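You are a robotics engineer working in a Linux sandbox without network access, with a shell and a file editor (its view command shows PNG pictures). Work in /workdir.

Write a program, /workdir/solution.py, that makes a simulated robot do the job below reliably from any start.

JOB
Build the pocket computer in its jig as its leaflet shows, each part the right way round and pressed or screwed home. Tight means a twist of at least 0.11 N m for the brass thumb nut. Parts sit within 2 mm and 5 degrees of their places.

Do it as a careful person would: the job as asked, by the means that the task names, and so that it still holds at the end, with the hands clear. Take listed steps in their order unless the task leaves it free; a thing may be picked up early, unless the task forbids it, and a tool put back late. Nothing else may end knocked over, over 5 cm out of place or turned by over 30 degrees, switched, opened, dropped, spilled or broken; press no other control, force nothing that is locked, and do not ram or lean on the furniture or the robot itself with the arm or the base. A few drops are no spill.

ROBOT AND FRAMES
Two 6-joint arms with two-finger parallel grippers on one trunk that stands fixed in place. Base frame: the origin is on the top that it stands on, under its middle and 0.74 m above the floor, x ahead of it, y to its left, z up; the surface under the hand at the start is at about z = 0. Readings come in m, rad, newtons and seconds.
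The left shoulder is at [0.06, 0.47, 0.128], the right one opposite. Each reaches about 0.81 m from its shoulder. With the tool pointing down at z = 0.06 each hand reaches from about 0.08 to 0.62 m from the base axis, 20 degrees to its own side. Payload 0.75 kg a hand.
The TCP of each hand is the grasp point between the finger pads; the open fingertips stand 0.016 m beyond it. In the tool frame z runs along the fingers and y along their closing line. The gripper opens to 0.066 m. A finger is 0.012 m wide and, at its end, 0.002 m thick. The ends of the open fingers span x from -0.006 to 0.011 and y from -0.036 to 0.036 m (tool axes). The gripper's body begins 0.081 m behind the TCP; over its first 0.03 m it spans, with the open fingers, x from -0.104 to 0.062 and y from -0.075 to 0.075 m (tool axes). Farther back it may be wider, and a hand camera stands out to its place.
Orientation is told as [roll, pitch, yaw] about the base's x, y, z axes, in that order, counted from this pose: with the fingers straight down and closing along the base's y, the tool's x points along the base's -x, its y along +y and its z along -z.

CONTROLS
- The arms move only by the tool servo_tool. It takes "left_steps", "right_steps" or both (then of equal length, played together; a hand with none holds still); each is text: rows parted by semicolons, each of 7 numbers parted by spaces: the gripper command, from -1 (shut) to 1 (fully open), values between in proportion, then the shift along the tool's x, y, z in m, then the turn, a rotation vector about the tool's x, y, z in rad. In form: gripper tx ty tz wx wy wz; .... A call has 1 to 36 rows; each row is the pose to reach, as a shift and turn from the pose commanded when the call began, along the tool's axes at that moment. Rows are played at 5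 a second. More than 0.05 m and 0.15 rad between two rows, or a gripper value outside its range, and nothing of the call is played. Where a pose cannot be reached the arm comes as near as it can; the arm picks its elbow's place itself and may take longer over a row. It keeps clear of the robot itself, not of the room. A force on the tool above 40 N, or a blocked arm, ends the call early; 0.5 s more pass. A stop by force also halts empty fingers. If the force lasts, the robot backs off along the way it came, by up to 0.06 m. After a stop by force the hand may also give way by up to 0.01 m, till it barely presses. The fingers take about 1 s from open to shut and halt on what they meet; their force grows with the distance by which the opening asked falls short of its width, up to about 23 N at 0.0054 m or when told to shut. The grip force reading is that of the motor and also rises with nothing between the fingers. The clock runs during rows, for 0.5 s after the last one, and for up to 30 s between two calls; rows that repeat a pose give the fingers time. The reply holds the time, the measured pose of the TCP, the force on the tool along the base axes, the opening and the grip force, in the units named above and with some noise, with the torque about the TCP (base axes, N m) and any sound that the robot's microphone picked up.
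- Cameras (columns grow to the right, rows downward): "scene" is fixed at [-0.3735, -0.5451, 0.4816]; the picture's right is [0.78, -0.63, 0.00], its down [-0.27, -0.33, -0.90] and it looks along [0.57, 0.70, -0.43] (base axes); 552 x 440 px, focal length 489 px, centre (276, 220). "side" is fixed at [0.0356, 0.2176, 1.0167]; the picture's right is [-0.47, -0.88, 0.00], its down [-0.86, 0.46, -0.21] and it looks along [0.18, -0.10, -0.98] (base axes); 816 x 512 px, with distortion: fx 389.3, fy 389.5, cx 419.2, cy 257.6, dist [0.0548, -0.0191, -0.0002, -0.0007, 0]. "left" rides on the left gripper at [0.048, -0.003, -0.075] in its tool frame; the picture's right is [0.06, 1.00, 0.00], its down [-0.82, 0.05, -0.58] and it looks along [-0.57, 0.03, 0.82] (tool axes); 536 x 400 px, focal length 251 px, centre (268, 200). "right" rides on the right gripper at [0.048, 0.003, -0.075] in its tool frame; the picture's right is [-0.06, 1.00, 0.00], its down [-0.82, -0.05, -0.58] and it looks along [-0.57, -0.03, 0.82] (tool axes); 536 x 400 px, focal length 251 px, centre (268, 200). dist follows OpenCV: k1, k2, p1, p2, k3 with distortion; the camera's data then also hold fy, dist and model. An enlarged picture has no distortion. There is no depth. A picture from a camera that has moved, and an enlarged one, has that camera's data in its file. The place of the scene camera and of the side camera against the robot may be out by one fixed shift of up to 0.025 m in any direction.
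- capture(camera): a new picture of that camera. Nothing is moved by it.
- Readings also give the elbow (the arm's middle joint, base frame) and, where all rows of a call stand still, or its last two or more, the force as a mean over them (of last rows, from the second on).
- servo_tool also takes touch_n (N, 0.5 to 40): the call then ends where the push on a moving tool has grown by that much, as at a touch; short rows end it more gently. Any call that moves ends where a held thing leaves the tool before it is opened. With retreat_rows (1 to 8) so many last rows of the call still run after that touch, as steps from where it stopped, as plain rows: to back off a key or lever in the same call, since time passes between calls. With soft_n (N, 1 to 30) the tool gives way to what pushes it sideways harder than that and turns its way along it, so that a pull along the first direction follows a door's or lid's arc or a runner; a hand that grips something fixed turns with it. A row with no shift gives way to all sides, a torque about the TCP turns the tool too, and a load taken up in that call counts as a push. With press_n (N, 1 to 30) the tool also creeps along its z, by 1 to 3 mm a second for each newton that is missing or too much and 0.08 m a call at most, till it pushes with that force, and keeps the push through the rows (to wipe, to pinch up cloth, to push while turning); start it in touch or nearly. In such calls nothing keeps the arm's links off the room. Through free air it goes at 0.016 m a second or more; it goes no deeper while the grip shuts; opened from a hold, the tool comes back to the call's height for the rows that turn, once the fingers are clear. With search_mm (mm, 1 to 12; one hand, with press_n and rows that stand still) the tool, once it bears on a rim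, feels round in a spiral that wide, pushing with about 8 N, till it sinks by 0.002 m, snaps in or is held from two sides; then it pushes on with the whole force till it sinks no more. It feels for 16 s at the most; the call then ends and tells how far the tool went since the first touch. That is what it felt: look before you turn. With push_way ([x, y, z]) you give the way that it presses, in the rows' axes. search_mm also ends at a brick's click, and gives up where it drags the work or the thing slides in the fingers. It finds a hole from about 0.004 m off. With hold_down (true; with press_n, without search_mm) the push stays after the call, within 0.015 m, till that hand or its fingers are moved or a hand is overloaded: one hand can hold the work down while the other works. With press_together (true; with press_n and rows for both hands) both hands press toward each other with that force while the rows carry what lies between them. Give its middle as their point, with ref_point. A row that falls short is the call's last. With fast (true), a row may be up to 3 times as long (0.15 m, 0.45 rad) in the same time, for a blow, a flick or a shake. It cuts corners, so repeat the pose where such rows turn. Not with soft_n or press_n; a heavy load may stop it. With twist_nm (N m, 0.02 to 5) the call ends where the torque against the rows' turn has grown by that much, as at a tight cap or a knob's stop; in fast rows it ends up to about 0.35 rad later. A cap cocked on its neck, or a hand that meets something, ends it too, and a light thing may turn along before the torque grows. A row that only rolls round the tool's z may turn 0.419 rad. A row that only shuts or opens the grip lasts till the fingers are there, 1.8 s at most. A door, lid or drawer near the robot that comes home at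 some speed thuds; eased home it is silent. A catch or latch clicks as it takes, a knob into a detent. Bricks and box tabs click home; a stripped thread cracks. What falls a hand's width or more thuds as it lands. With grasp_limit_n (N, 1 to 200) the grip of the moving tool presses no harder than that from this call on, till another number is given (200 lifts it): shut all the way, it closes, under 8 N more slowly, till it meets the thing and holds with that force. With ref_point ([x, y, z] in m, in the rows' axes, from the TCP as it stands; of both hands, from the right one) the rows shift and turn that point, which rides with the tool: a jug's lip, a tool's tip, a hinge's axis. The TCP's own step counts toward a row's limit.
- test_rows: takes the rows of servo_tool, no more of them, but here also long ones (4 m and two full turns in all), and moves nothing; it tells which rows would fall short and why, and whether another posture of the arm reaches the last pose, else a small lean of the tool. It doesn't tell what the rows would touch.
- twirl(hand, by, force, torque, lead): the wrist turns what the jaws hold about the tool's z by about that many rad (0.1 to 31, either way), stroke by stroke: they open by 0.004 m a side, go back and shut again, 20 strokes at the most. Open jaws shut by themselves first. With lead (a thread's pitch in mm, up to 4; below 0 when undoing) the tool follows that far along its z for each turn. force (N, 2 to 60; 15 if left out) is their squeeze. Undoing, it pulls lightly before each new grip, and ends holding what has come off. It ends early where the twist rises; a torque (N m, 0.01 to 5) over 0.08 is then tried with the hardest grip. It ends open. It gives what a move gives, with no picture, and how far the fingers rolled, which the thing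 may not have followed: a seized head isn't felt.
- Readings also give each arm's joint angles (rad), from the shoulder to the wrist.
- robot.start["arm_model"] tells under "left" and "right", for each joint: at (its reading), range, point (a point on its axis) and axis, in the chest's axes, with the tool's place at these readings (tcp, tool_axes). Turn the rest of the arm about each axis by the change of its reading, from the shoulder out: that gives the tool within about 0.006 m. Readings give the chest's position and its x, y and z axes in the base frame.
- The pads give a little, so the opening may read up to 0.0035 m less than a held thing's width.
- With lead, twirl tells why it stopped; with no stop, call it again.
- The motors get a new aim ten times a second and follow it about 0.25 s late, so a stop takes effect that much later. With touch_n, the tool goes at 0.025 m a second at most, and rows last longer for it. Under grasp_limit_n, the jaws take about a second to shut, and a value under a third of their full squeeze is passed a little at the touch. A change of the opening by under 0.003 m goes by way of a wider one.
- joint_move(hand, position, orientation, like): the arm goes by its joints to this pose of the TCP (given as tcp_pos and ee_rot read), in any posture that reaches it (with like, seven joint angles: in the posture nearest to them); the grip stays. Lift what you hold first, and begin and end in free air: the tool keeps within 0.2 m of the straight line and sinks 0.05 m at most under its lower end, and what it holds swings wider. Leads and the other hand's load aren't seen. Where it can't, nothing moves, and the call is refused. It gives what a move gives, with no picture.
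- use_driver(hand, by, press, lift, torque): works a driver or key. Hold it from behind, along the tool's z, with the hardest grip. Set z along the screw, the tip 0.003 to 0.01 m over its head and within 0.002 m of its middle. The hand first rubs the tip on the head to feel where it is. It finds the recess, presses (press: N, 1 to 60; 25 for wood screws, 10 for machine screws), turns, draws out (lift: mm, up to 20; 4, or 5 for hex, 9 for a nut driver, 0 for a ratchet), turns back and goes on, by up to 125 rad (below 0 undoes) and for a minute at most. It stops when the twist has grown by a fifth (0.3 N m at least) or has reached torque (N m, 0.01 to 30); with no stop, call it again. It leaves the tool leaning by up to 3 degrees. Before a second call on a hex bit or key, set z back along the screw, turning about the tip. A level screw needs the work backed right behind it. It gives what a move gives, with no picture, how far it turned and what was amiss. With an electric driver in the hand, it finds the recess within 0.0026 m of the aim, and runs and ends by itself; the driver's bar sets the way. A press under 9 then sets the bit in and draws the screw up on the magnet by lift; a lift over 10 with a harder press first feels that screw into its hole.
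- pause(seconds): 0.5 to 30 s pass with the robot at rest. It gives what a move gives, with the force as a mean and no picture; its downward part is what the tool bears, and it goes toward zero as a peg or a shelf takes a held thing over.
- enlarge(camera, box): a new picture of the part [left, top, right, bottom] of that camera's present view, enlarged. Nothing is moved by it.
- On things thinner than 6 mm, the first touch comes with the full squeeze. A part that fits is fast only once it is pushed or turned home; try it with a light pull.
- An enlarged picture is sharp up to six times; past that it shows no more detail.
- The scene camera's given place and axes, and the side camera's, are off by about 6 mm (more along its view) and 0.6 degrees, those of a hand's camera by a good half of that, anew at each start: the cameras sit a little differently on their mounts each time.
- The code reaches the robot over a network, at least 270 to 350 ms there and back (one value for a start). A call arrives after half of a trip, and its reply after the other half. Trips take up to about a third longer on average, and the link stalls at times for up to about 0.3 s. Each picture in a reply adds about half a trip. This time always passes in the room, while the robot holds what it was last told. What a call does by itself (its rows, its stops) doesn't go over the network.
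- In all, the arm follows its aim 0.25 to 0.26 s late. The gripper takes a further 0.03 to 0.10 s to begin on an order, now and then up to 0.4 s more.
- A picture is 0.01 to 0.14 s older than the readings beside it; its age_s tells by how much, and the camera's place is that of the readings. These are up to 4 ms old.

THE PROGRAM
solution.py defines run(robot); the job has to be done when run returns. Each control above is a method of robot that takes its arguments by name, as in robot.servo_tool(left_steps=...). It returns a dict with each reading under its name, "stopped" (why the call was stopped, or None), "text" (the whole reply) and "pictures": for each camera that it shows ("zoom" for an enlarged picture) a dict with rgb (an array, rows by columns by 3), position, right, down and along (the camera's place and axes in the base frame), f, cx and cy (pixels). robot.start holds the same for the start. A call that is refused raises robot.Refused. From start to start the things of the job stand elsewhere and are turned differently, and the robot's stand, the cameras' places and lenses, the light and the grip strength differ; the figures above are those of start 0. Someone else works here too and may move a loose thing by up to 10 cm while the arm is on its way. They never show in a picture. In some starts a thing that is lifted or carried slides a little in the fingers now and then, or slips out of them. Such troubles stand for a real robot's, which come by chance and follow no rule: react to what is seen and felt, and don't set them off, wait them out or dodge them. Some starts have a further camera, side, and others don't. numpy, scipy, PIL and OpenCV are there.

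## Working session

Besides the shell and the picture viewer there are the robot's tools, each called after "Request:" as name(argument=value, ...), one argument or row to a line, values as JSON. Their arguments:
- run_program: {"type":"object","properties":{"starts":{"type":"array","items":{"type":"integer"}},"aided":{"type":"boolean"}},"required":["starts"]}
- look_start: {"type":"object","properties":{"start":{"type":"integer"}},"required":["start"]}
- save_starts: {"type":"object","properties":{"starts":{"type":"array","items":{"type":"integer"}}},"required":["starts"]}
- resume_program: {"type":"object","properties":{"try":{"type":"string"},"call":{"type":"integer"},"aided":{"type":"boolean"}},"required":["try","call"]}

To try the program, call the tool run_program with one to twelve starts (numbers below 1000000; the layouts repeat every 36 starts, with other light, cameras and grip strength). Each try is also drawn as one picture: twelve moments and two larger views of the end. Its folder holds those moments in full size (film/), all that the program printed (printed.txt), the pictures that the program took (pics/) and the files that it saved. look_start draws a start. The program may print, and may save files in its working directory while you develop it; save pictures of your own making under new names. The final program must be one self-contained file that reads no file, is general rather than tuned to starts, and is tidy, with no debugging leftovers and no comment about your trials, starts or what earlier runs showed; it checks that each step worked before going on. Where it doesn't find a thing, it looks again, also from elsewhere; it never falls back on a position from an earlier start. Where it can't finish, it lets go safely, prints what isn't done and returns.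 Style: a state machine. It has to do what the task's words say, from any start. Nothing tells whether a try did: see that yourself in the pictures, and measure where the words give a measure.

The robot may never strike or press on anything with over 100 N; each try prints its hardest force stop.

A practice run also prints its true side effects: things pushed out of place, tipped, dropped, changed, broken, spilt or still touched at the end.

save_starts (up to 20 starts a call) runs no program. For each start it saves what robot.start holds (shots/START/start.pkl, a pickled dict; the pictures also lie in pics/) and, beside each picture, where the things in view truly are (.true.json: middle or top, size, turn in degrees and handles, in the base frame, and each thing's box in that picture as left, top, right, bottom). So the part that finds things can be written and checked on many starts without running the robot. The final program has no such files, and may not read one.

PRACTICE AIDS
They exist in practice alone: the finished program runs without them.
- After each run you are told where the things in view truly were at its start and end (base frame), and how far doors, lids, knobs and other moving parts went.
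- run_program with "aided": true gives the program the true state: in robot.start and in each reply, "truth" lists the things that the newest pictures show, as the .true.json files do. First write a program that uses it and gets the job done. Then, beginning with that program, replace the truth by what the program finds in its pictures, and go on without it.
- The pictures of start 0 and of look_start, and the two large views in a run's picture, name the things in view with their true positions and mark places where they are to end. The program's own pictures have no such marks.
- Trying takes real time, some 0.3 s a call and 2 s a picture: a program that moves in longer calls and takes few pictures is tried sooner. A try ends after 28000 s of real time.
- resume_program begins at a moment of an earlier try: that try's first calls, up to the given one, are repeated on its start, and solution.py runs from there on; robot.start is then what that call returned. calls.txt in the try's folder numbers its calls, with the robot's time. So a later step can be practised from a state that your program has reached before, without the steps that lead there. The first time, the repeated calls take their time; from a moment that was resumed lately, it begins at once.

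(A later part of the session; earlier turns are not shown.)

```bash
cd /workdir; cat > tab.py <<'E'
import json,glob,pickle,os
for s in range(36):
    d=pickle.load(open(f'shots/{s}/start.pkl','rb'))
    T={}
    for f in glob.glob(f'shots/{s}/pics/*.true.json'):
        for t in json.load(open(f))['things']:
            T[(t['name'],tuple(t['centre']))]=t
    print('==',s,list(d['pictures']), d['left_tcp_pos'],d['right_tcp_pos'], d['arm_model']['left']['point'][0], d['pictures']['scene']['position'], d['pictures'].get('side',{}).get('position'))
    print('   '+'; '.join(f"{k[0]} {k[1][0]:.3f},{k[1][1]:.3f},{k[1][2]:.3f} y{t['yaw']:.0f}"+(f" t{t['tilt']}" if t['tilt'] else '') for k,t in sorted(T.items()) if 'banana' not in k[0]))
E
python3 tab.py
```

```text
== 0 ['scene', 'right', 'left', 'side'] [0.3402, 0.2429, 0.2111] [0.3359, -0.1026, 0.209] [0.06, 0.47, -0.048] [-0.3735 -0.5451  0.4816] [0.0356 0.2176 1.0167]
   back shell 0.245,0.150,0.023 y-90; brass thumb nut 0.224,-0.006,0.006 y151; brass thumb nut 0.275,-0.012,0.006 y-44; copper heat sink 0.122,0.003,0.005 y-98; keyboard unit 0.381,-0.019,0.006 y123; lithium cell 0.375,0.190,0.013 y-90; lithium cell 0.426,0.141,0.009 y124; main board 0.314,-0.174,0.005 y-98; middle frame 0.063,0.250,0.012 y-134; pocket computer leaflet 0.572,0.048,0.133 y-92; processor module 0.396,-0.195,0.004 y-115; round speaker 0.109,-0.263,0.006 y160; screen unit 0.392,0.336,0.006 y-105
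== 1 ['scene', 'right', 'left', 'side'] [0.2872, -0.0059, 0.2085] [0.2812, -0.2156, 0.3127] [0.06, 0.47, -0.048] [-0.4176 -0.6489  0.4787] [-0.0389 -0.0202  1.0497]
   back shell 0.245,0.000,0.023 y-90; brass thumb nut 0.088,-0.240,0.006 y-28; brass thumb nut 0.255,-0.143,0.006 y117; copper heat sink 0.272,-0.199,0.005 y-78; keyboard unit 0.268,-0.347,0.006 y-166; lithium cell 0.034,0.116,0.009 y-16; lithium cell 0.473,0.243,0.009 y81; main board 0.186,-0.184,0.005 y-106; middle frame 0.207,0.267,0.012 y-87; pocket computer leaflet 0.567,-0.011,0.133 y-88; processor module -0.004,-0.191,0.004 y65; round speaker -0.007,-0.100,0.006 y32; screen unit 0.373,0.201,0.006 y-90
== 2 ['scene', 'right', 'left', 'side'] [0.3468, 0.0635, 0.2087] [0.3789, -0.3516, 0.2532] [0.06, 0.47, -0.048] [0.3222 0.8263 0.3866] [-0.3511  0.5703  0.5984]
   back shell 0.245,0.000,0.023 y-90; brass thumb nut 0.197,-0.357,0.006 y-173; brass thumb nut 0.247,-0.153,0.006 y-115; copper heat sink 0.064,-0.201,0.005 y-141; keyboard unit 0.360,-0.197,0.006 y71; lithium cell 0.228,0.203,0.009 y134; lithium cell 0.286,0.139,0.009 y149; main board 0.106,-0.092,0.005 y-68; middle frame 0.114,0.259,0.012 y88; pocket computer leaflet 0.554,-0.045,0.133 y-88; processor module 0.223,-0.224,0.004 y-87; round speaker 0.418,-0.327,0.006 y104; screen unit 0.380,0.247,0.006 y-73
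== 3 ['scene', 'right', 'left', 'side'] [0.3746, 0.1845, 0.2101] [0.2735, -0.0901, 0.2615] [0.06, 0.47, -0.048] [-0.3405  1.5248  0.7649] [-0.2369  0.0435  1.3559]
   back shell 0.245,0.100,0.023 y-90; brass thumb nut 0.141,-0.300,0.006 y130; brass thumb nut 0.155,0.015,0.006 y-68; copper heat sink 0.427,0.017,0.005 y-149; keyboard unit 0.355,-0.108,0.006 y-68; lithium cell 0.152,-0.040,0.009 y-33; lithium cell 0.354,0.183,0.011 y-19 t8; main board 0.131,-0.161,0.005 y-19; middle frame 0.229,0.319,0.012 y7; pocket computer leaflet 0.560,0.154,0.133 y-90; processor module 0.227,-0.255,0.004 y98; round speaker 0.236,-0.187,0.006 y71; screen unit 0.404,0.386,0.006 y87
== 4 ['scene', 'right', 'left', 'side'] [0.3474, 0.0543, 0.2089] [0.2733, -0.2251, 0.316] [0.06, 0.47, -0.048] [0.0381 0.7971 0.4323] [0.0458 0.2865 0.9871]
   back shell 0.245,0.000,0.023 y-90; brass thumb nut 0.267,-0.138,0.006 y3; brass thumb nut 0.347,-0.053,0.006 y-33; copper heat sink 0.437,-0.221,0.005 y-58; keyboard unit 0.366,-0.194,0.006 y-93; lithium cell 0.439,0.051,0.009 y-74; lithium cell 0.520,0.255,0.009 y30; main board 0.115,-0.191,0.005 y-13; middle frame 0.168,0.192,0.012 y-81; pocket computer leaflet 0.574,0.002,0.133 y-89; processor module 0.163,-0.341,0.004 y-159; round speaker 0.175,-0.114,0.006 y-158; screen unit 0.376,0.224,0.006 y-82
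== 5 ['scene', 'right', 'left', 'side'] [0.2873, -0.0034, 0.2079] [0.3558, -0.4396, 0.2921] [0.06, 0.47, -0.048] [-0.4075  0.5705  0.3484] [ 0.0622 -0.2157  1.0287]
   back shell 0.245,0.000,0.023 y-90; brass thumb nut 0.197,-0.260,0.006 y-19; brass thumb nut 0.331,-0.161,0.006 y-101; copper heat sink 0.026,-0.203,0.005 y-73; keyboard unit 0.372,-0.318,0.006 y106; lithium cell 0.288,-0.246,0.009 y-88; lithium cell 0.445,-0.036,0.009 y-76 t3; main board 0.153,-0.163,0.005 y-15; middle frame 0.169,0.242,0.012 y95; pocket computer leaflet 0.557,-0.079,0.133 y-85; processor module 0.271,-0.167,0.004 y-100; round speaker 0.242,-0.248,0.006 y8; screen unit 0.401,0.267,0.006 y61
== 6 ['scene', 'right', 'left', 'side'] [0.351, 0.025, 0.2083] [0.4032, -0.3085, 0.2439] [0.06, 0.47, -0.048] [ 0.5158 -0.8099  0.3517] [-0.2396 -0.0055  1.3846]
   back shell 0.245,0.000,0.023 y-90; brass thumb nut 0.054,-0.181,0.006 y16; brass thumb nut 0.347,-0.352,0.006 y-89; copper heat sink 0.213,-0.207,0.005 y112; keyboard unit 0.407,-0.276,0.006 y-4; lithium cell 0.292,0.196,0.009 y-102; lithium cell 0.374,0.060,0.014 y112 t3; main board 0.122,-0.100,0.005 y-74; middle frame 0.167,0.277,0.012 y-119; pocket computer leaflet 0.552,0.036,0.133 y-90; processor module 0.017,-0.124,0.004 y77; round speaker 0.384,-0.144,0.006 y110; screen unit 0.381,0.269,0.006 y-102
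== 7 ['scene', 'right', 'left', 'side'] [0.3967, 0.4715, 0.2919] [0.2995, -0.3452, 0.2992] [0.06, 0.47, -0.048] [-0.2982 -0.7626  0.4529] [-0.1005  0.3168  1.0548]
   brass thumb nut 0.231,-0.398,0.006 y-145; brass thumb nut 0.353,-0.151,0.006 y57; copper heat sink 0.085,-0.103,0.005 y42; dock leaflet 0.448,0.745,0.133 y-90; keyboard unit 0.480,-0.240,0.006 y-106; lithium cell 0.249,-0.171,0.009 y-55; lithium cell 0.398,-0.043,0.012 y-2 t8; main board 0.037,-0.196,0.005 y-154; middle frame 0.132,0.224,0.012 y63; processor module 0.092,-0.041,0.004 y112; round speaker 0.308,-0.143,0.006 y-58; scorched board 0.250,0.605,0.008 y-97; screen unit 0.378,0.204,0.006 y-94
== 8 ['scene', 'right', 'left', 'side'] [0.3963, 0.4695, 0.2908] [0.2786, -0.3742, 0.2975] [0.06, 0.47, -0.048] [0.4518 0.9865 0.3411] [-0.1878  0.5081  0.9528]
   brass thumb nut 0.235,-0.376,0.006 y172; brass thumb nut 0.315,-0.267,0.006 y146; copper heat sink 0.127,-0.357,0.005 y53; dock leaflet 0.448,0.745,0.133 y-90; keyboard unit 0.478,-0.330,0.006 y158; lithium cell 0.109,-0.050,0.009 y-116; lithium cell 0.325,-0.182,0.009 y70; main board 0.229,-0.209,0.005 y-68; middle frame 0.123,0.229,0.012 y-132; processor module 0.344,0.140,0.004 y-20; round speaker 0.118,-0.287,0.006 y127; scorched board 0.250,0.605,0.008 y-97; screen unit 0.333,0.303,0.006 y-91
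== 9 ['scene', 'right', 'left', 'side'] [0.3514, 0.0256, 0.2086] [0.3284, -0.3249, 0.2616] [0.06, 0.47, -0.048] [ 0.046  -0.8604  0.4381] [ 0.0352 -0.1089  1.0674]
   back shell 0.245,0.000,0.023 y-90; brass thumb nut 0.230,-0.325,0.006 y-96; brass thumb nut 0.255,-0.284,0.006 y170; copper heat sink 0.428,-0.159,0.005 y-91; keyboard unit 0.329,-0.194,0.006 y105; lithium cell 0.375,-0.040,0.013 y-90; lithium cell 0.421,-0.219,0.009 y-121; main board 0.057,-0.163,0.005 y61; middle frame 0.263,0.263,0.012 y-58; pocket computer leaflet 0.567,-0.070,0.133 y-91; processor module 0.243,-0.231,0.004 y112; round speaker 0.395,-0.349,0.006 y146; screen unit 0.435,0.255,0.006 y60
== 10 ['scene', 'right', 'left', 'side'] [0.2877, -0.0051, 0.2082] [0.3433, -0.3473, 0.2523] [0.06, 0.47, -0.048] [ 0.2749 -0.9221  0.3228] [-0.1592 -0.0222  1.011 ]
   back shell 0.245,0.000,0.023 y-90; brass thumb nut 0.234,-0.402,0.006 y-105; brass thumb nut 0.304,-0.263,0.006 y169; copper heat sink 0.308,-0.398,0.005 y-5; keyboard unit 0.406,-0.225,0.006 y-77; lithium cell 0.118,0.073,0.009 y-20; lithium cell 0.395,0.084,0.011 y26 t45; main board 0.263,-0.191,0.005 y169; middle frame 0.195,0.252,0.012 y61; pocket computer leaflet 0.581,-0.077,0.133 y-88; processor module 0.212,-0.360,0.004 y-173; round speaker 0.110,-0.222,0.006 y12; screen unit 0.500,0.257,0.006 y-92
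== 11 ['scene', 'right', 'left', 'side'] [0.3941, 0.4714, 0.2018] [0.302, -0.2903, 0.3106] [0.06, 0.47, -0.048] [ 0.4851 -0.7285  0.4683] [-0.0869 -0.1537  1.0282]
   brass thumb nut 0.263,-0.338,0.006 y-153; brass thumb nut 0.420,-0.104,0.006 y109; copper heat sink 0.089,-0.266,0.005 y69; dock leaflet 0.449,0.745,0.133 y-90; keyboard unit 0.378,-0.231,0.006 y96; lithium cell 0.395,0.113,0.009 y-17; lithium cell 0.427,0.040,0.009 y-126; main board 0.060,-0.175,0.005 y148; middle frame 0.196,0.237,0.012 y-157; processor module 0.212,-0.331,0.004 y85; round speaker 0.176,-0.212,0.006 y-57; scorched board 0.250,0.605,0.008 y-97; screen unit 0.383,0.229,0.006 y-72
== 12 ['scene', 'right', 'left', 'side'] [0.343, 0.078, 0.209] [0.3273, -0.2602, 0.2643] [0.06, 0.47, -0.048] [0.014  0.8432 0.3975] [-0.2901 -0.1316  1.37  ]
   back shell 0.245,0.000,0.023 y-90; brass thumb nut 0.066,-0.055,0.006 y-101; brass thumb nut 0.305,-0.179,0.006 y162; copper heat sink 0.274,-0.121,0.005 y155; keyboard unit 0.373,-0.195,0.006 y-89; lithium cell 0.103,-0.009,0.009 y-16; lithium cell 0.422,-0.052,0.009 y2; main board 0.079,-0.225,0.005 y-163; middle frame 0.226,0.235,0.012 y-145; pocket computer leaflet 0.572,0.026,0.133 y-92; processor module 0.456,-0.277,0.004 y180; round speaker 0.421,-0.395,0.006 y162; screen unit 0.387,0.241,0.006 y-86
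== 13 ['scene', 'right', 'left', 'side'] [0.3422, 0.0846, 0.2092] [0.2897, -0.2031, 0.284] [0.06, 0.47, -0.048] [ 0.4384 -0.8316  0.3021] [0.0291 0.0109 1.0221]
   back shell 0.245,0.000,0.023 y-90; brass thumb nut 0.184,-0.262,0.006 y175; brass thumb nut 0.305,-0.126,0.006 y33; copper heat sink 0.074,-0.283,0.005 y-37; keyboard unit 0.389,-0.220,0.006 y-103; lithium cell 0.418,-0.054,0.009 y-128; lithium cell 0.419,0.326,0.009 y-73; main board 0.208,-0.177,0.005 y-98; middle frame 0.198,0.270,0.012 y-16; pocket computer leaflet 0.566,-0.006,0.133 y-88; processor module 0.331,-0.349,0.004 y152; round speaker 0.110,-0.201,0.006 y-8; screen unit 0.365,0.201,0.006 y102
== 14 ['scene', 'right', 'left', 'side'] [0.3953, 0.4687, 0.243] [0.3341, -0.3652, 0.2504] [0.06, 0.47, -0.048] [-0.5568  0.724   0.4463] [-0.0668 -0.0794  1.1287]
   brass thumb nut 0.162,-0.361,0.006 y177; brass thumb nut 0.254,-0.246,0.006 y-138; copper heat sink 0.359,-0.143,0.005 y-86; dock leaflet 0.399,0.745,0.133 y-90; keyboard unit 0.361,-0.270,0.006 y-132; lithium cell 0.224,-0.172,0.009 y104; lithium cell 0.288,-0.089,0.009 y-91; main board 0.058,-0.152,0.005 y-107; middle frame -0.005,0.203,0.012 y34; processor module 0.082,-0.285,0.004 y-102; round speaker 0.175,-0.296,0.006 y144; scorched board 0.200,0.605,0.008 y-97; screen unit 0.295,0.261,0.006 y-60
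== 15 ['scene', 'right', 'left', 'side'] [0.3961, 0.4684, 0.2924] [0.332, -0.3849, 0.2983] [0.06, 0.47, -0.048] [-0.7749  0.9413  0.3854] [-0.1226 -0.0424  1.4693]
   brass thumb nut 0.193,-0.311,0.006 y-20; brass thumb nut 0.448,-0.144,0.006 y52; copper heat sink 0.322,-0.306,0.005 y29; dock leaflet 0.449,0.745,0.133 y-90; keyboard unit 0.440,-0.335,0.006 y179; lithium cell 0.128,-0.035,0.009 y149; lithium cell 0.367,-0.104,0.011 y114 t6; main board 0.082,-0.275,0.005 y-119; middle frame 0.140,0.269,0.012 y-24; processor module 0.205,-0.192,0.004 y42; round speaker 0.186,-0.358,0.006 y158; scorched board 0.250,0.605,0.008 y-97; screen unit 0.396,0.189,0.006 y-98
== 16 ['scene', 'right', 'left', 'side'] [0.2873, 0.0079, 0.2086] [0.3537, -0.3336, 0.2856] [0.06, 0.47, -0.048] [ 0.3908 -0.8602  0.4612] [ 0.0565 -0.1639  1.0688]
   back shell 0.245,0.000,0.023 y-90; brass thumb nut 0.046,-0.144,0.006 y-133; brass thumb nut 0.259,-0.137,0.006 y0; copper heat sink 0.357,-0.184,0.005 y-162; keyboard unit 0.448,-0.261,0.006 y-11; lithium cell 0.116,0.034,0.009 y-18; lithium cell 0.283,0.147,0.009 y-98; main board 0.125,-0.161,0.005 y-107; middle frame 0.142,0.261,0.012 y153; pocket computer leaflet 0.587,0.022,0.133 y-90; processor module 0.435,0.040,0.004 y24; round speaker 0.275,-0.398,0.006 y-21; screen unit 0.404,0.242,0.006 y-106
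== 17 ['scene', 'right', 'left', 'side'] [0.3418, 0.0855, 0.2094] [0.3015, -0.1855, 0.2987] [0.06, 0.47, -0.048] [ 0.359  -0.8159  0.3757] [-0.1727 -0.1212  1.3654]
   back shell 0.245,0.000,0.023 y-90; brass thumb nut 0.182,-0.198,0.006 y62; brass thumb nut 0.299,-0.363,0.006 y22; copper heat sink 0.176,-0.135,0.005 y29; keyboard unit 0.381,-0.190,0.006 y-91; lithium cell 0.289,0.186,0.009 y-131; lithium cell 0.373,-0.050,0.013 y-76 t16; main board 0.002,-0.146,0.005 y-59; middle frame 0.115,0.270,0.012 y-134; pocket computer leaflet 0.562,0.058,0.133 y-90; processor module 0.112,-0.203,0.004 y-42; round speaker 0.170,-0.285,0.006 y16; screen unit 0.384,0.213,0.006 y-92
== 18 ['scene', 'right', 'left', 'side'] [0.2869, 0.0142, 0.2087] [0.3414, -0.3206, 0.2519] [0.06, 0.47, -0.048] [ 0.5106 -0.7686  0.3432] [ 0.0299 -0.3324  0.9551]
   back shell 0.245,0.000,0.023 y-90; brass thumb nut 0.103,-0.182,0.006 y28; brass thumb nut 0.129,-0.084,0.006 y117; copper heat sink 0.360,-0.307,0.005 y-173; keyboard unit 0.338,-0.194,0.006 y45; lithium cell 0.375,0.000,0.013 y-92 t21; lithium cell 0.430,-0.018,0.009 y-118; main board 0.162,-0.215,0.005 y-92; middle frame 0.082,0.230,0.012 y0; pocket computer leaflet 0.563,-0.057,0.133 y-91; processor module 0.254,-0.332,0.004 y-41; round speaker 0.145,-0.371,0.006 y125; screen unit 0.328,0.254,0.006 y-107
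== 19 ['scene', 'right', 'left', 'side'] [0.3511, 0.0323, 0.2086] [0.3093, -0.282, 0.2905] [0.06, 0.47, -0.048] [-0.3532 -0.4996  0.4712] [-0.0191  0.0228  0.9877]
   back shell 0.245,0.000,0.023 y-90; brass thumb nut 0.274,-0.241,0.006 y126; brass thumb nut 0.450,-0.218,0.006 y152; copper heat sink 0.003,-0.221,0.005 y-47; keyboard unit 0.367,-0.207,0.006 y-85; lithium cell 0.431,0.046,0.009 y153; lithium cell 0.436,-0.031,0.009 y-90 t85; main board 0.185,-0.183,0.005 y-30; middle frame 0.205,0.302,0.012 y75; pocket computer leaflet 0.582,-0.027,0.133 y-92; processor module 0.109,0.112,0.004 y-55; round speaker 0.140,-0.270,0.006 y-40; screen unit 0.396,0.242,0.006 y97
== 20 ['scene', 'right', 'left', 'side'] [0.2872, -0.01, 0.2079] [0.3997, -0.4338, 0.2788] [0.06, 0.47, -0.048] [ 0.1096 -0.853   0.5142] [-0.1254 -0.1664  0.9913]
   back shell 0.245,0.000,0.023 y-90; brass thumb nut 0.179,-0.274,0.006 y-46; brass thumb nut 0.227,-0.303,0.006 y-100; copper heat sink 0.231,-0.212,0.005 y-158; keyboard unit 0.297,-0.205,0.006 y-90; lithium cell 0.385,-0.242,0.009 y-111; lithium cell 0.437,-0.070,0.009 y-140 t33; main board 0.136,-0.165,0.005 y-14; middle frame 0.143,0.239,0.012 y140; pocket computer leaflet 0.562,-0.067,0.133 y-87; processor module 0.309,0.119,0.004 y138; round speaker 0.134,-0.285,0.006 y-32; screen unit 0.376,0.253,0.006 y-83
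== 21 ['scene', 'right', 'left', 'side'] [0.3517, 0.0246, 0.2081] [0.3035, -0.2885, 0.3366] [0.06, 0.47, -0.048] [ 0.4929 -0.8301  0.3748] [ 0.0423 -0.2     1.0534]
   back shell 0.245,0.000,0.023 y-90; brass thumb nut 0.139,-0.229,0.006 y-57; brass thumb nut 0.303,-0.115,0.006 y-47; copper heat sink 0.279,0.126,0.005 y-8; keyboard unit 0.371,-0.248,0.006 y-81; lithium cell 0.122,0.004,0.009 y87; lithium cell 0.432,-0.066,0.009 y157; main board 0.084,-0.309,0.005 y160; middle frame 0.148,0.271,0.012 y-40; pocket computer leaflet 0.578,0.039,0.133 y-89; processor module 0.537,-0.225,0.004 y69; round speaker 0.227,-0.149,0.006 y-162; screen unit 0.385,0.291,0.006 y-129
== 22 ['scene', 'right', 'left', 'side'] [0.2873, -0.0079, 0.2079] [0.3934, -0.3396, 0.2676] [0.06, 0.47, -0.048] [-0.2984 -0.655   0.5073] [ 0.0435 -0.0934  1.0376]
   back shell 0.245,0.000,0.023 y-90; brass thumb nut 0.101,-0.238,0.006 y-37; brass thumb nut 0.196,-0.145,0.006 y-124; copper heat sink 0.049,-0.102,0.005 y-161; keyboard unit 0.388,-0.362,0.006 y6; lithium cell 0.234,-0.255,0.009 y-1; lithium cell 0.402,-0.179,0.009 y99; main board 0.298,-0.155,0.005 y4; middle frame 0.214,0.241,0.012 y18; pocket computer leaflet 0.565,0.081,0.133 y-86; processor module 0.496,-0.237,0.004 y136; round speaker 0.118,-0.105,0.006 y17; screen unit 0.386,0.203,0.006 y99
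== 23 ['scene', 'right', 'left', 'side'] [0.3946, 0.4713, 0.2024] [0.3415, -0.363, 0.3253] [0.06, 0.47, -0.048] [ 0.0694 -0.7983  0.409 ] [-0.0727  0.2594  1.0088]
   brass thumb nut 0.176,-0.331,0.006 y-86; brass thumb nut 0.425,-0.098,0.006 y16; copper heat sink 0.273,-0.303,0.005 y57; dock leaflet 0.448,0.745,0.133 y-90; keyboard unit 0.372,-0.201,0.006 y-158; lithium cell 0.134,0.013,0.009 y105; lithium cell 0.375,-0.040,0.013 y-90; main board 0.123,-0.188,0.005 y-19; middle frame 0.167,0.211,0.012 y139; processor module 0.100,-0.274,0.004 y34; round speaker 0.098,-0.102,0.006 y80; scorched board 0.250,0.605,0.008 y-97; screen unit 0.380,0.201,0.006 y83
== 24 ['scene', 'right', 'left', 'side'] [0.3953, 0.4704, 0.2631] [0.2624, -0.3725, 0.2711] [0.06, 0.47, -0.048] [-0.3656 -0.5837  0.5453] [ 0.0125 -0.0474  1.0696]
   brass thumb nut 0.294,-0.334,0.006 y-4; brass thumb nut 0.421,-0.080,0.006 y140; copper heat sink 0.378,-0.345,0.005 y173; dock leaflet 0.448,0.745,0.133 y-90; keyboard unit 0.388,-0.203,0.006 y-112; lithium cell 0.281,-0.168,0.009 y146; lithium cell 0.412,0.000,0.011 y32 t6; main board 0.099,-0.151,0.005 y-159; middle frame 0.150,0.275,0.012 y96; processor module 0.234,-0.312,0.004 y30; round speaker 0.148,-0.290,0.006 y-81; scorched board 0.250,0.605,0.008 y-97; screen unit 0.430,0.300,0.006 y31
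== 25 ['scene', 'right', 'left', 'side'] [0.3952, 0.471, 0.2376] [0.3552, -0.4264, 0.2443] [0.06, 0.47, -0.048] [0.0371 0.9108 0.403 ] [-0.0301  0.2404  1.0584]
   brass thumb nut 0.123,-0.167,0.006 y174; brass thumb nut 0.417,-0.101,0.006 y6; copper heat sink 0.138,-0.319,0.005 y93; dock leaflet 0.449,0.745,0.133 y-90; keyboard unit 0.375,-0.313,0.006 y-91; lithium cell 0.151,0.143,0.009 y177; lithium cell 0.266,-0.240,0.009 y83; main board 0.240,-0.349,0.005 y32; middle frame 0.188,0.309,0.012 y-156; processor module 0.327,-0.179,0.004 y-74; round speaker 0.403,-0.144,0.006 y-46; scorched board 0.250,0.605,0.008 y-97; screen unit 0.340,0.228,0.006 y96
== 26 ['scene', 'right', 'left', 'side'] [0.3475, 0.0558, 0.2086] [0.3229, -0.3284, 0.2748] [0.06, 0.47, -0.048] [0.4    0.8067 0.4198] [-0.0685 -0.0104  1.0565]
   back shell 0.245,0.000,0.023 y-90; brass thumb nut 0.092,-0.070,0.006 y165; brass thumb nut 0.116,-0.305,0.006 y108; copper heat sink 0.147,-0.020,0.005 y90; keyboard unit 0.349,-0.339,0.006 y50; lithium cell 0.329,-0.142,0.009 y-104; lithium cell 0.368,-0.211,0.009 y79; main board 0.195,-0.168,0.005 y-160; middle frame 0.192,0.247,0.012 y119; pocket computer leaflet 0.585,-0.042,0.133 y-90; processor module 0.246,-0.324,0.004 y-90; round speaker 0.441,-0.099,0.006 y48; screen unit 0.379,0.253,0.006 y105
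== 27 ['scene', 'right', 'left', 'side'] [0.2876, -0.0078, 0.2121] [0.2775, -0.22, 0.3251] [0.06, 0.47, -0.048] [ 0.0831 -0.8909  0.4502] [-0.1024 -0.0732  1.3996]
   back shell 0.245,0.000,0.023 y-90; brass thumb nut 0.124,-0.054,0.006 y-33; brass thumb nut 0.183,-0.194,0.006 y6; copper heat sink 0.185,-0.253,0.005 y-71; keyboard unit 0.371,-0.342,0.006 y-78; lithium cell 0.274,-0.161,0.009 y122; lithium cell 0.413,-0.088,0.009 y0; main board 0.355,-0.184,0.005 y87; middle frame 0.224,0.235,0.012 y-132; pocket computer leaflet 0.573,-0.059,0.133 y-89; processor module 0.082,-0.173,0.004 y43; round speaker 0.207,-0.365,0.006 y65; screen unit 0.410,0.274,0.006 y48
== 28 ['scene', 'right', 'left', 'side'] [0.2965, 0.193, 0.2571] [0.3404, -0.0847, 0.2096] [0.06, 0.47, -0.048] [-0.3451 -0.6296  0.4204] [-0.0792  0.0198  1.0259]
   back shell 0.245,0.100,0.023 y-90; brass thumb nut 0.201,-0.135,0.006 y-138; brass thumb nut 0.299,-0.202,0.006 y-154; copper heat sink 0.096,0.019,0.005 y117; keyboard unit 0.345,-0.088,0.006 y-96; lithium cell 0.213,0.367,0.009 y-2; lithium cell 0.278,0.208,0.011 y-177 t5; main board 0.191,-0.226,0.005 y-13; middle frame 0.037,0.176,0.012 y57; pocket computer leaflet 0.578,0.156,0.133 y-87; processor module 0.354,-0.257,0.004 y-53; round speaker 0.227,-0.054,0.006 y44; screen unit 0.394,0.321,0.006 y-99
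== 29 ['scene', 'right', 'left', 'side'] [0.3287, 0.1297, 0.251] [0.3027, -0.1841, 0.2887] [0.06, 0.47, -0.048] [-0.8915  1.2656  0.6823] [-0.1953 -0.1001  1.0395]
   back shell 0.245,0.050,0.023 y-90; brass thumb nut 0.212,-0.109,0.006 y31; brass thumb nut 0.375,-0.253,0.006 y-115; copper heat sink 0.130,-0.096,0.005 y9; keyboard unit 0.316,-0.124,0.006 y-125; lithium cell 0.319,0.237,0.009 y-58; lithium cell 0.334,0.116,0.009 y-100 t157; main board 0.014,-0.196,0.005 y-157; middle frame 0.127,0.292,0.012 y57; pocket computer leaflet 0.565,0.066,0.133 y-86; processor module 0.095,-0.289,0.004 y123; round speaker 0.395,-0.297,0.006 y-66; screen unit 0.465,0.367,0.006 y180
== 30 ['scene', 'right', 'left', 'side'] [0.3281, 0.13, 0.2314] [0.3118, -0.1659, 0.2414] [0.06, 0.47, -0.048] [-0.4725 -0.5639  0.5055] [-0.1777 -0.0054  1.0296]
   back shell 0.195,0.100,0.023 y-90; brass thumb nut 0.205,-0.025,0.006 y90; brass thumb nut 0.232,-0.084,0.006 y28; copper heat sink 0.122,-0.091,0.005 y171; keyboard unit 0.365,-0.106,0.006 y-83; lithium cell 0.292,-0.037,0.009 y-98; lithium cell 0.371,0.171,0.009 y-56; main board 0.028,-0.242,0.005 y118; middle frame 0.068,0.294,0.012 y-103; pocket computer leaflet 0.527,0.204,0.133 y-92; processor module 0.118,-0.180,0.004 y-89; round speaker 0.264,-0.200,0.006 y40; screen unit 0.357,0.295,0.006 y-85
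== 31 ['scene', 'right', 'left', 'side'] [0.3278, 0.1294, 0.2101] [0.3339, -0.1086, 0.2094] [0.06, 0.47, -0.048] [-0.5141  0.8988  0.6182] [-0.1981  0.0127  1.3144]
   back shell 0.245,0.100,0.023 y-90; brass thumb nut 0.141,-0.133,0.006 y65; brass thumb nut 0.286,-0.229,0.006 y106; copper heat sink 0.192,-0.153,0.005 y-29; keyboard unit 0.390,-0.070,0.006 y-91; lithium cell 0.290,-0.041,0.009 y71; lithium cell 0.407,0.121,0.011 y30 t6; main board 0.113,-0.065,0.005 y166; middle frame 0.147,0.288,0.012 y112; pocket computer leaflet 0.563,0.058,0.133 y-92; processor module 0.420,-0.209,0.004 y15; round speaker 0.067,-0.329,0.006 y124; screen unit 0.344,0.345,0.006 y-159
== 32 ['scene', 'right', 'left', 'side'] [0.3514, 0.0258, 0.2083] [0.2942, -0.2975, 0.3344] [0.06, 0.47, -0.048] [0.3685 0.8125 0.42  ] [-0.0185 -0.2891  1.0181]
   back shell 0.245,0.000,0.023 y-90; brass thumb nut 0.216,-0.350,0.006 y-43; brass thumb nut 0.320,-0.223,0.006 y-48; copper heat sink 0.143,-0.035,0.005 y118; keyboard unit 0.451,-0.263,0.006 y-136; lithium cell 0.354,-0.080,0.011 y-171 t21; lithium cell 0.462,0.086,0.009 y101 t102; main board 0.101,-0.154,0.005 y-65; middle frame 0.155,0.218,0.012 y-41; pocket computer leaflet 0.577,0.052,0.133 y-92; processor module 0.099,-0.360,0.004 y122; round speaker 0.273,-0.270,0.006 y158; screen unit 0.344,0.205,0.006 y96
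== 33 ['scene', 'right', 'left', 'side'] [0.341, 0.087, 0.2092] [0.4035, -0.3244, 0.2111] [0.06, 0.47, -0.048] [0.3788 0.8438 0.3188] [-0.1095  0.1305  1.365 ]
   back shell 0.245,0.000,0.023 y-90; brass thumb nut 0.326,-0.132,0.006 y46; brass thumb nut 0.333,-0.050,0.006 y99; copper heat sink 0.356,-0.191,0.005 y-115; keyboard unit 0.304,-0.341,0.006 y37; lithium cell 0.264,0.150,0.009 y32; lithium cell 0.404,0.093,0.009 y-59; main board 0.182,-0.193,0.005 y-15; middle frame 0.188,0.286,0.012 y-47; pocket computer leaflet 0.579,-0.025,0.133 y-91; processor module 0.046,-0.267,0.004 y71; round speaker 0.186,-0.321,0.006 y32; screen unit 0.368,0.238,0.006 y-80
== 34 ['scene', 'right', 'left', 'side'] [0.3507, 0.031, 0.2081] [0.412, -0.3471, 0.2113] [0.06, 0.47, -0.048] [ 0.299  -0.8516  0.3921] [-0.0909 -0.1042  1.0372]
   back shell 0.245,0.050,0.023 y-90; brass thumb nut 0.052,-0.127,0.006 y-92; brass thumb nut 0.241,-0.106,0.006 y-167; copper heat sink 0.340,-0.077,0.005 y-47; keyboard unit 0.386,-0.205,0.006 y-107; lithium cell 0.222,-0.161,0.009 y-19; lithium cell 0.491,0.309,0.009 y149; main board 0.129,-0.078,0.005 y-80; middle frame 0.124,0.272,0.012 y48; pocket computer leaflet 0.549,0.045,0.133 y-89; processor module 0.114,-0.234,0.004 y-43; round speaker 0.210,-0.292,0.006 y-173; screen unit 0.376,0.264,0.006 y-88
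== 35 ['scene', 'right', 'left', 'side'] [0.2877, -0.0079, 0.2083] [0.2963, -0.2957, 0.3344] [0.06, 0.47, -0.048] [ 0.0138 -0.8829  0.4931] [-0.1513 -0.1232  1.0584]
   back shell 0.245,0.000,0.023 y-90; brass thumb nut 0.121,-0.039,0.006 y170; brass thumb nut 0.135,-0.134,0.006 y-43; copper heat sink 0.217,-0.170,0.005 y23; keyboard unit 0.360,-0.267,0.006 y159; lithium cell 0.347,-0.135,0.009 y137; lithium cell 0.485,0.286,0.009 y-12; main board -0.008,-0.270,0.005 y180; middle frame 0.144,0.291,0.012 y113; pocket computer leaflet 0.574,-0.005,0.133 y-87; processor module 0.422,0.055,0.004 y-85; round speaker 0.250,-0.401,0.006 y-152; screen unit 0.357,0.183,0.006 y176
```

```bash
cd /workdir; cat > mont.py <<'E'
import sys,pickle,numpy as np,cv2
def mont(ims,cols,path,scale=1):
    h=max(i.shape[0] for i in ims);w=max(i.shape[1] for i in ims)
    rows=(len(ims)+cols-1)//cols
    M=np.zeros((rows*h,cols*w,3),np.uint8)
    for k,i in enumerate(ims):
        M[(k//cols)*h:(k//cols)*h+i.shape[0],(k%cols)*w:(k%cols)*w+i.shape[1]]=i
    if scale!=1: M=cv2.resize(M,None,fx=scale,fy=scale,interpolation=cv2.INTER_AREA if scale<1 else cv2.INTER_CUBIC)
    cv2.imwrite(path,M[:,:,::-1])
if __name__=='__main__':
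    cam=sys.argv[1]; ims=[]
    for s in sys.argv[3:]:
        d=pickle.load(open(f'shots/{s}/start.pkl','rb'))
        im=d['pictures'][cam]['rgb'].copy()
        cv2.putText(im,s,(5,25),0,0.9,(255,0,0),2)
        ims.append(im)
    mont(ims,int(sys.argv[2]),'/tmp/m.png')
E
python3 mont.py side 2 1 2 3 7 8 14
```

```text
(no output)
```

View /tmp/m.png

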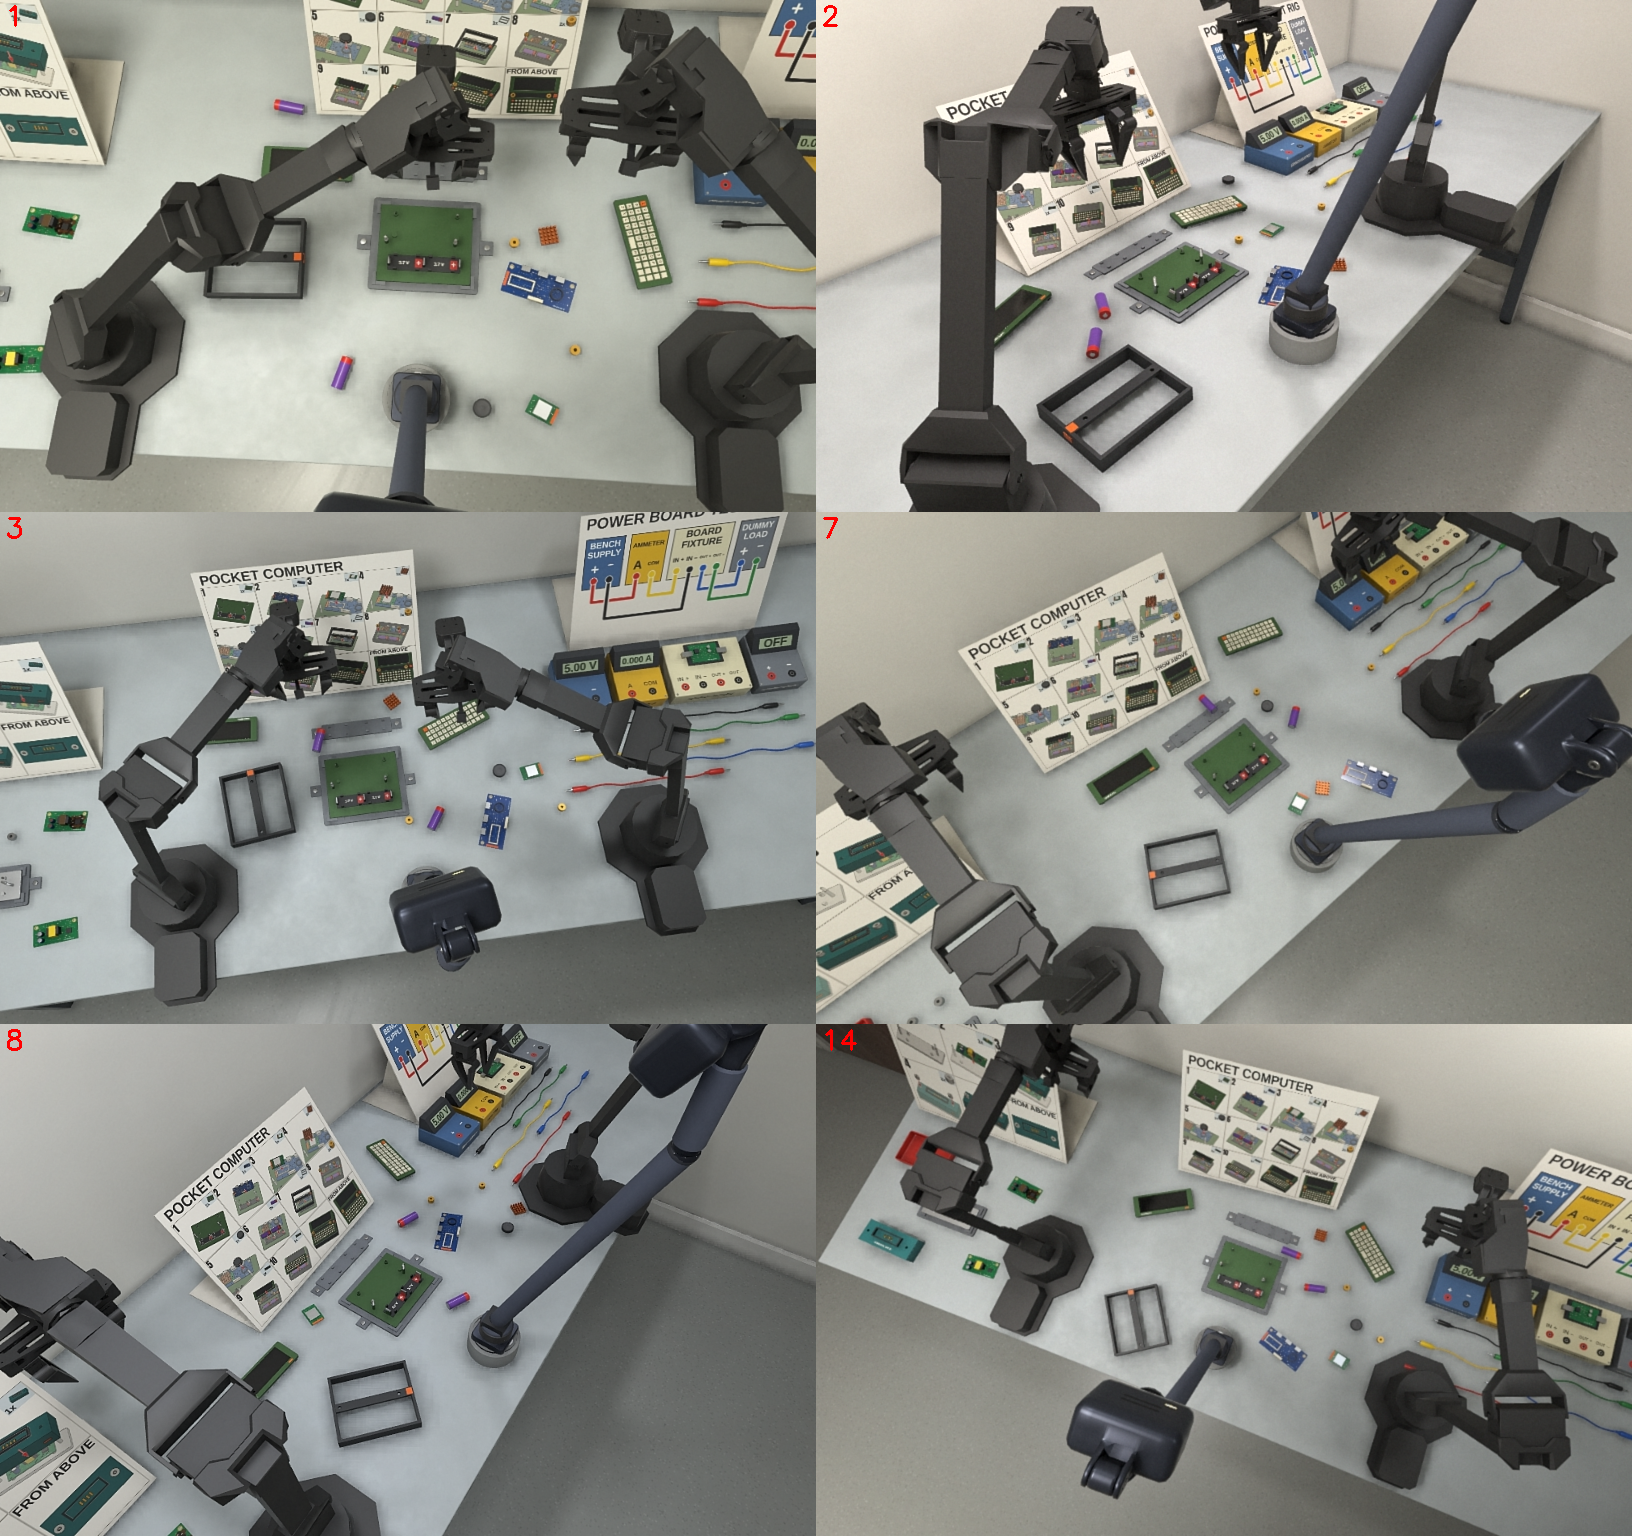

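```bash
cd /workdir; cat > solution.py <<'E'
import numpy as np, cv2
def run(robot):
    def z(cam,box,name):
        r=robot.enlarge(camera=cam,box=box)
        p=r['pictures']['zoom']
        print(name,p['rgb'].shape,p['f'],p['cx'],p['cy'],r['text'][:300])
    z('side',[130,30,410,270],'all')
    for y in (70,130,190):
        for x in (150,220,290):
            z('side',[x,y,x+110,y+80],'p')
    z('side',[330,170,490,320],'jig')
    z('side',[380,230,470,300],'jig')
    z('side',[310,300,430,410],'frame')
    z('side',[460,230,600,320],'board')
E
python3 mont.py scene 3 1 2 3 7 8 14 9 10 11
```

```text
(no output)
```

Request:
run_program(
  starts=[7],
)

```text
start 7: the program ran to its end; ended at 6 s after 14 calls; force stops 0; side effects: none; picture: runs/003_start7/film.png
truly, at the start (base frame, m): main board middle [0.037, -0.196, 0.005], turned -154.0 degrees; round speaker middle [0.308, -0.143, 0.006], turned -58.0 degrees; middle frame middle [0.132, 0.224, 0.012], turned 63.0 degrees; processor module middle [0.092, -0.041, 0.004], turned 112.0 degrees; copper heat sink middle [0.085, -0.103, 0.005], turned 42.0 degrees; lithium cell middle [0.398, -0.043, 0.012], turned -2.0 degrees; lithium cell middle [0.249, -0.171, 0.009], turned -55.0 degrees; brass thumb nut middle [0.353, -0.151, 0.006], turned 57.0 degrees; brass thumb nut middle [0.231, -0.398, 0.006], turned -145.0 degrees; screen unit middle [0.378, 0.204, 0.006], turned -94.0 degrees; keyboard unit middle [0.48, -0.24, 0.006], turned -106.0 degrees; yellow banana plug middle [0.241, -0.458, 0.006], turned -1.0 degrees; black banana plug middle [0.305, -0.483, 0.006], turned -1.0 degrees; red banana plug middle [0.175, -0.438, 0.006], turned -1.0 degrees; dock leaflet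 middle [0.448, 0.745, 0.133], turned -90.0 degrees; scorched board middle [0.25, 0.605, 0.008], turned -97.0 degrees
truly, at the end (base frame, m): main board middle [0.037, -0.196, 0.005], turned -154.0 degrees; round speaker middle [0.308, -0.143, 0.006], turned -58.0 degrees; middle frame middle [0.132, 0.224, 0.012], turned 63.0 degrees; processor module middle [0.092, -0.041, 0.004], turned 112.0 degrees; copper heat sink middle [0.085, -0.103, 0.005], turned 42.0 degrees; lithium cell middle [0.398, -0.043, 0.012], turned -2.0 degrees; lithium cell middle [0.249, -0.171, 0.009], turned -55.0 degrees; brass thumb nut middle [0.353, -0.151, 0.006], turned 57.0 degrees; brass thumb nut middle [0.231, -0.398, 0.006], turned -145.0 degrees; screen unit middle [0.378, 0.204, 0.006], turned -94.0 degrees; keyboard unit middle [0.48, -0.24, 0.006], turned -106.0 degrees; yellow banana plug middle [0.241, -0.458, 0.006], turned -1.0 degrees; black banana plug middle [0.305, -0.483, 0.006], turned -1.0 degrees; red banana plug middle [0.175, -0.438, 0.006], turned -1.0 degrees; dock leaflet middle [0.448, 0.745, 0.133], turned -90.0 degrees; scorched board middle [0.25, 0.605, 0.008], turned -97.0 degrees
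all (510, 816, 3) 1149.5 723.1 483.4 2.15 times; it has an f, cx and cy of its own
p (510, 816, 3) 3438.0 1763.5 1189.9 6.42 times; it has an f, cx and cy of its own
p (510, 816, 3) 3438.0 1324.5 1193.5 6.42 times; it has an f, cx and cy of its own
p (510, 816, 3) 3444.9 882.0 1197.4 6.43 times; it has an f, cx and cy of its own
p (510, 816, 3) 3431.1 1763.9 810.4 6.40 times; it has an f, cx and cy of its own
p (510, 816, 3) 3424.3 1322.9 811.3 6.39 times; it has an f, cx and cy of its own
p (510, 816, 3) 3427.7 880.6 813.1 6.40 times; it has an f, cx and cy of its own
p (510, 816, 3) 3434.5 1766.6 430.6 6.41 times; it has an f, cx and cy of its own
p (510, 816, 3) 3427.7 1324.8 430.8 6.40 times; it has an f, cx and cy of its own
p (510, 816, 3) 3420.8 880.0 430.9 6.38 times; it has an f, cx and cy of its own
jig (510, 816, 3) 1824.3 439.0 297.7 3.40 times; it has an f, cx and cy of its own
jig (510, 816, 3) 3904.4 365.7 201.1 7.29 times; it has an f, cx and cy of its own
frame (510, 816, 3) 2497.6 636.5 -197.2 4.66 times; it has an f, cx and cy of its own
board (510, 816, 3) 3038.3 -217.7 156.5 5.67 times; it has an f, cx and cy of its own
```

View /tmp/m.png

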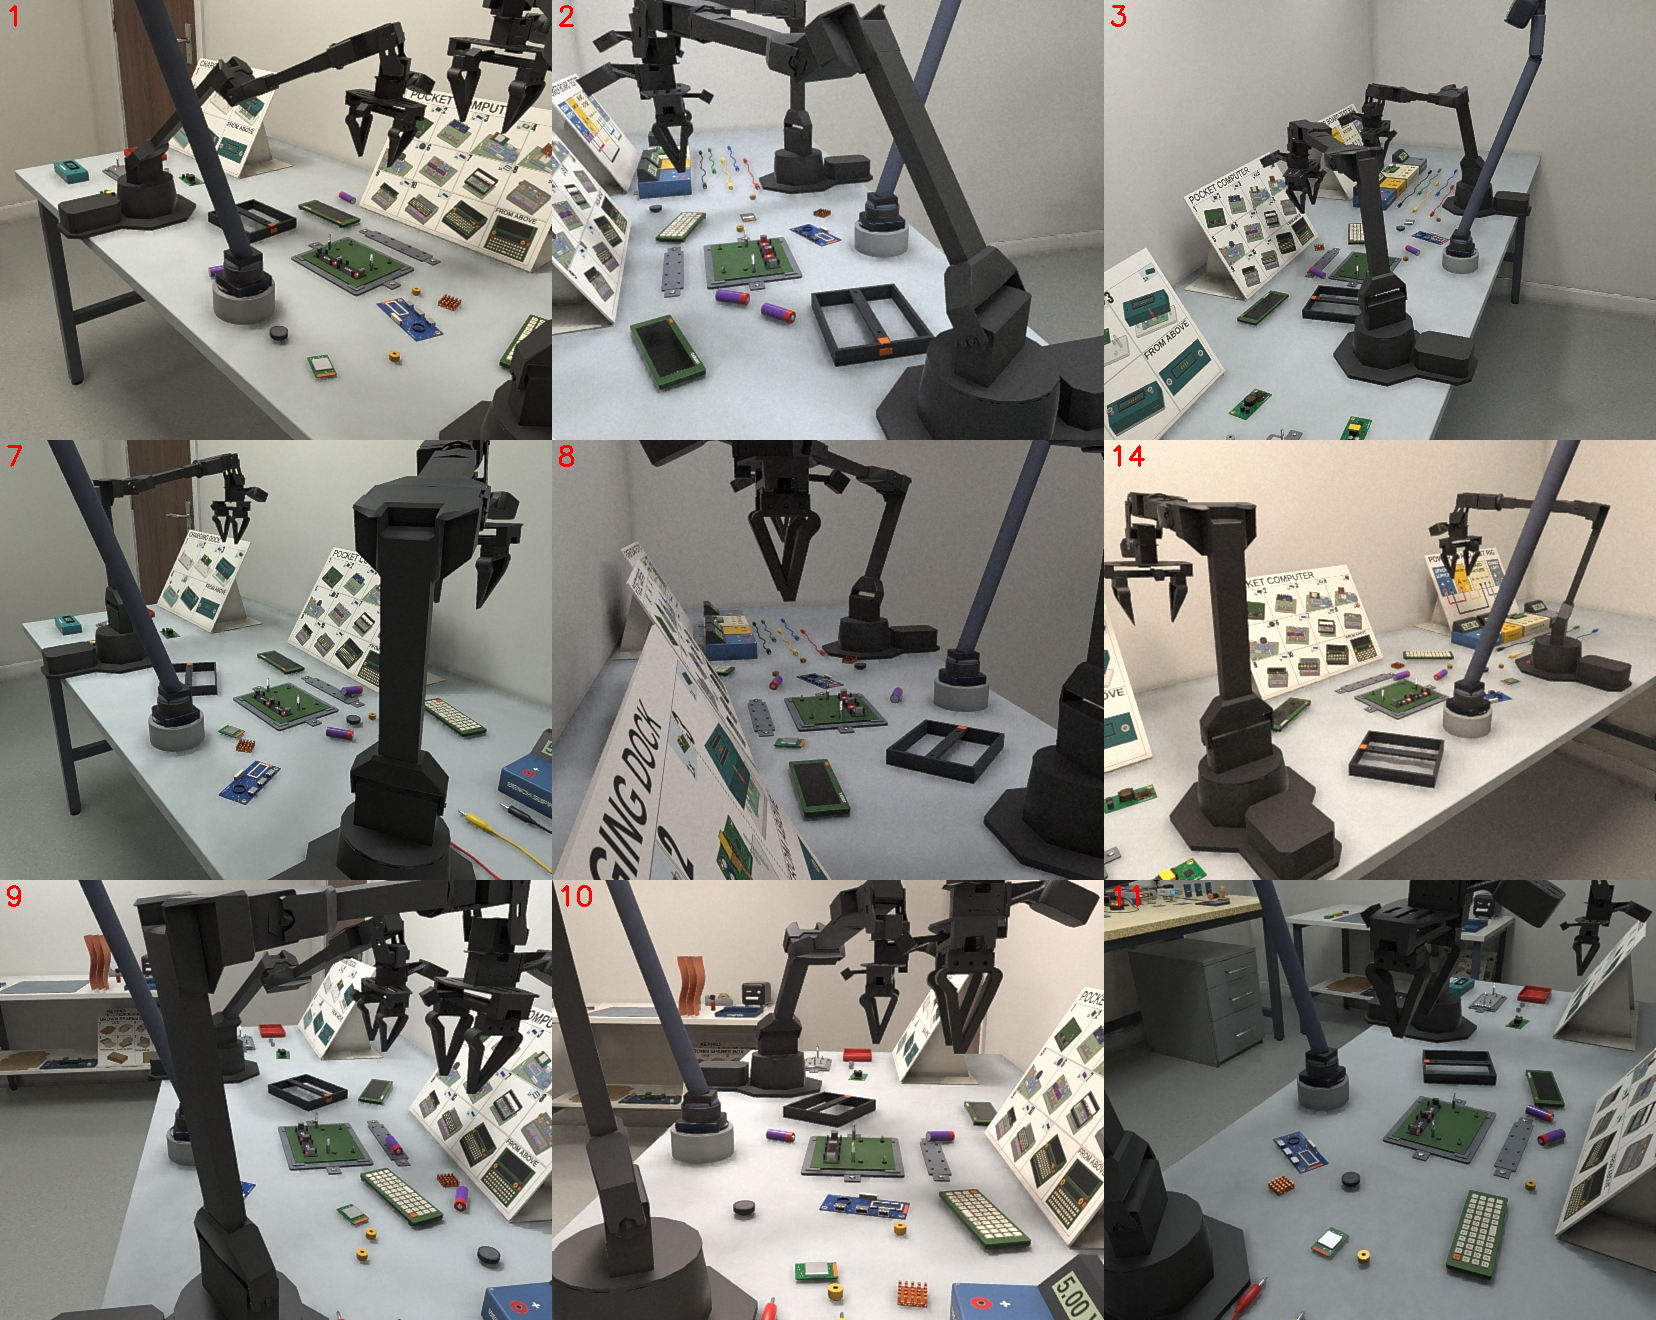

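```bash
cd /workdir; ls -R runs/003_start7; cat runs/003_start7/calls.txt
```

```text
runs/003_start7:
calls.txt
film
film.png
pics
printed.txt
solution.py

runs/003_start7/film:
00_0s.png
01_0s.png
02_0s.png
03_5s.png
04_5s.png
05_5s.png
06_5s.png
07_5s.png
08_5s.png
09_6s.png
10_6s.png
11_6s.png

runs/003_start7/pics:
000_left.json
000_left.png
000_right.json
000_right.png
000_scene.json
000_scene.png
000_side.json
000_side.png
001_zoom.json
001_zoom.png
002_zoom.json
002_zoom.png
003_zoom.json
003_zoom.png
004_zoom.json
004_zoom.png
005_zoom.json
005_zoom.png
006_zoom.json
006_zoom.png
007_zoom.json
007_zoom.png
008_zoom.json
008_zoom.png
009_zoom.json
009_zoom.png
010_zoom.json
010_zoom.png
011_zoom.json
011_zoom.png
012_zoom.json
012_zoom.png
014_zoom.json
014_zoom.png
015_zoom.json
015_zoom.png
1 0.2 s enlarge
2 0.6 s enlarge
3 1.1 s enlarge
4 1.5 s enlarge
5 2.0 s enlarge
6 2.4 s enlarge
7 2.9 s enlarge
8 3.3 s enlarge
9 3.8 s enlarge
10 4.2 s enlarge
11 4.7 s enlarge
12 5.1 s enlarge
13 5.5 s enlarge
14 6.0 s enlarge
```

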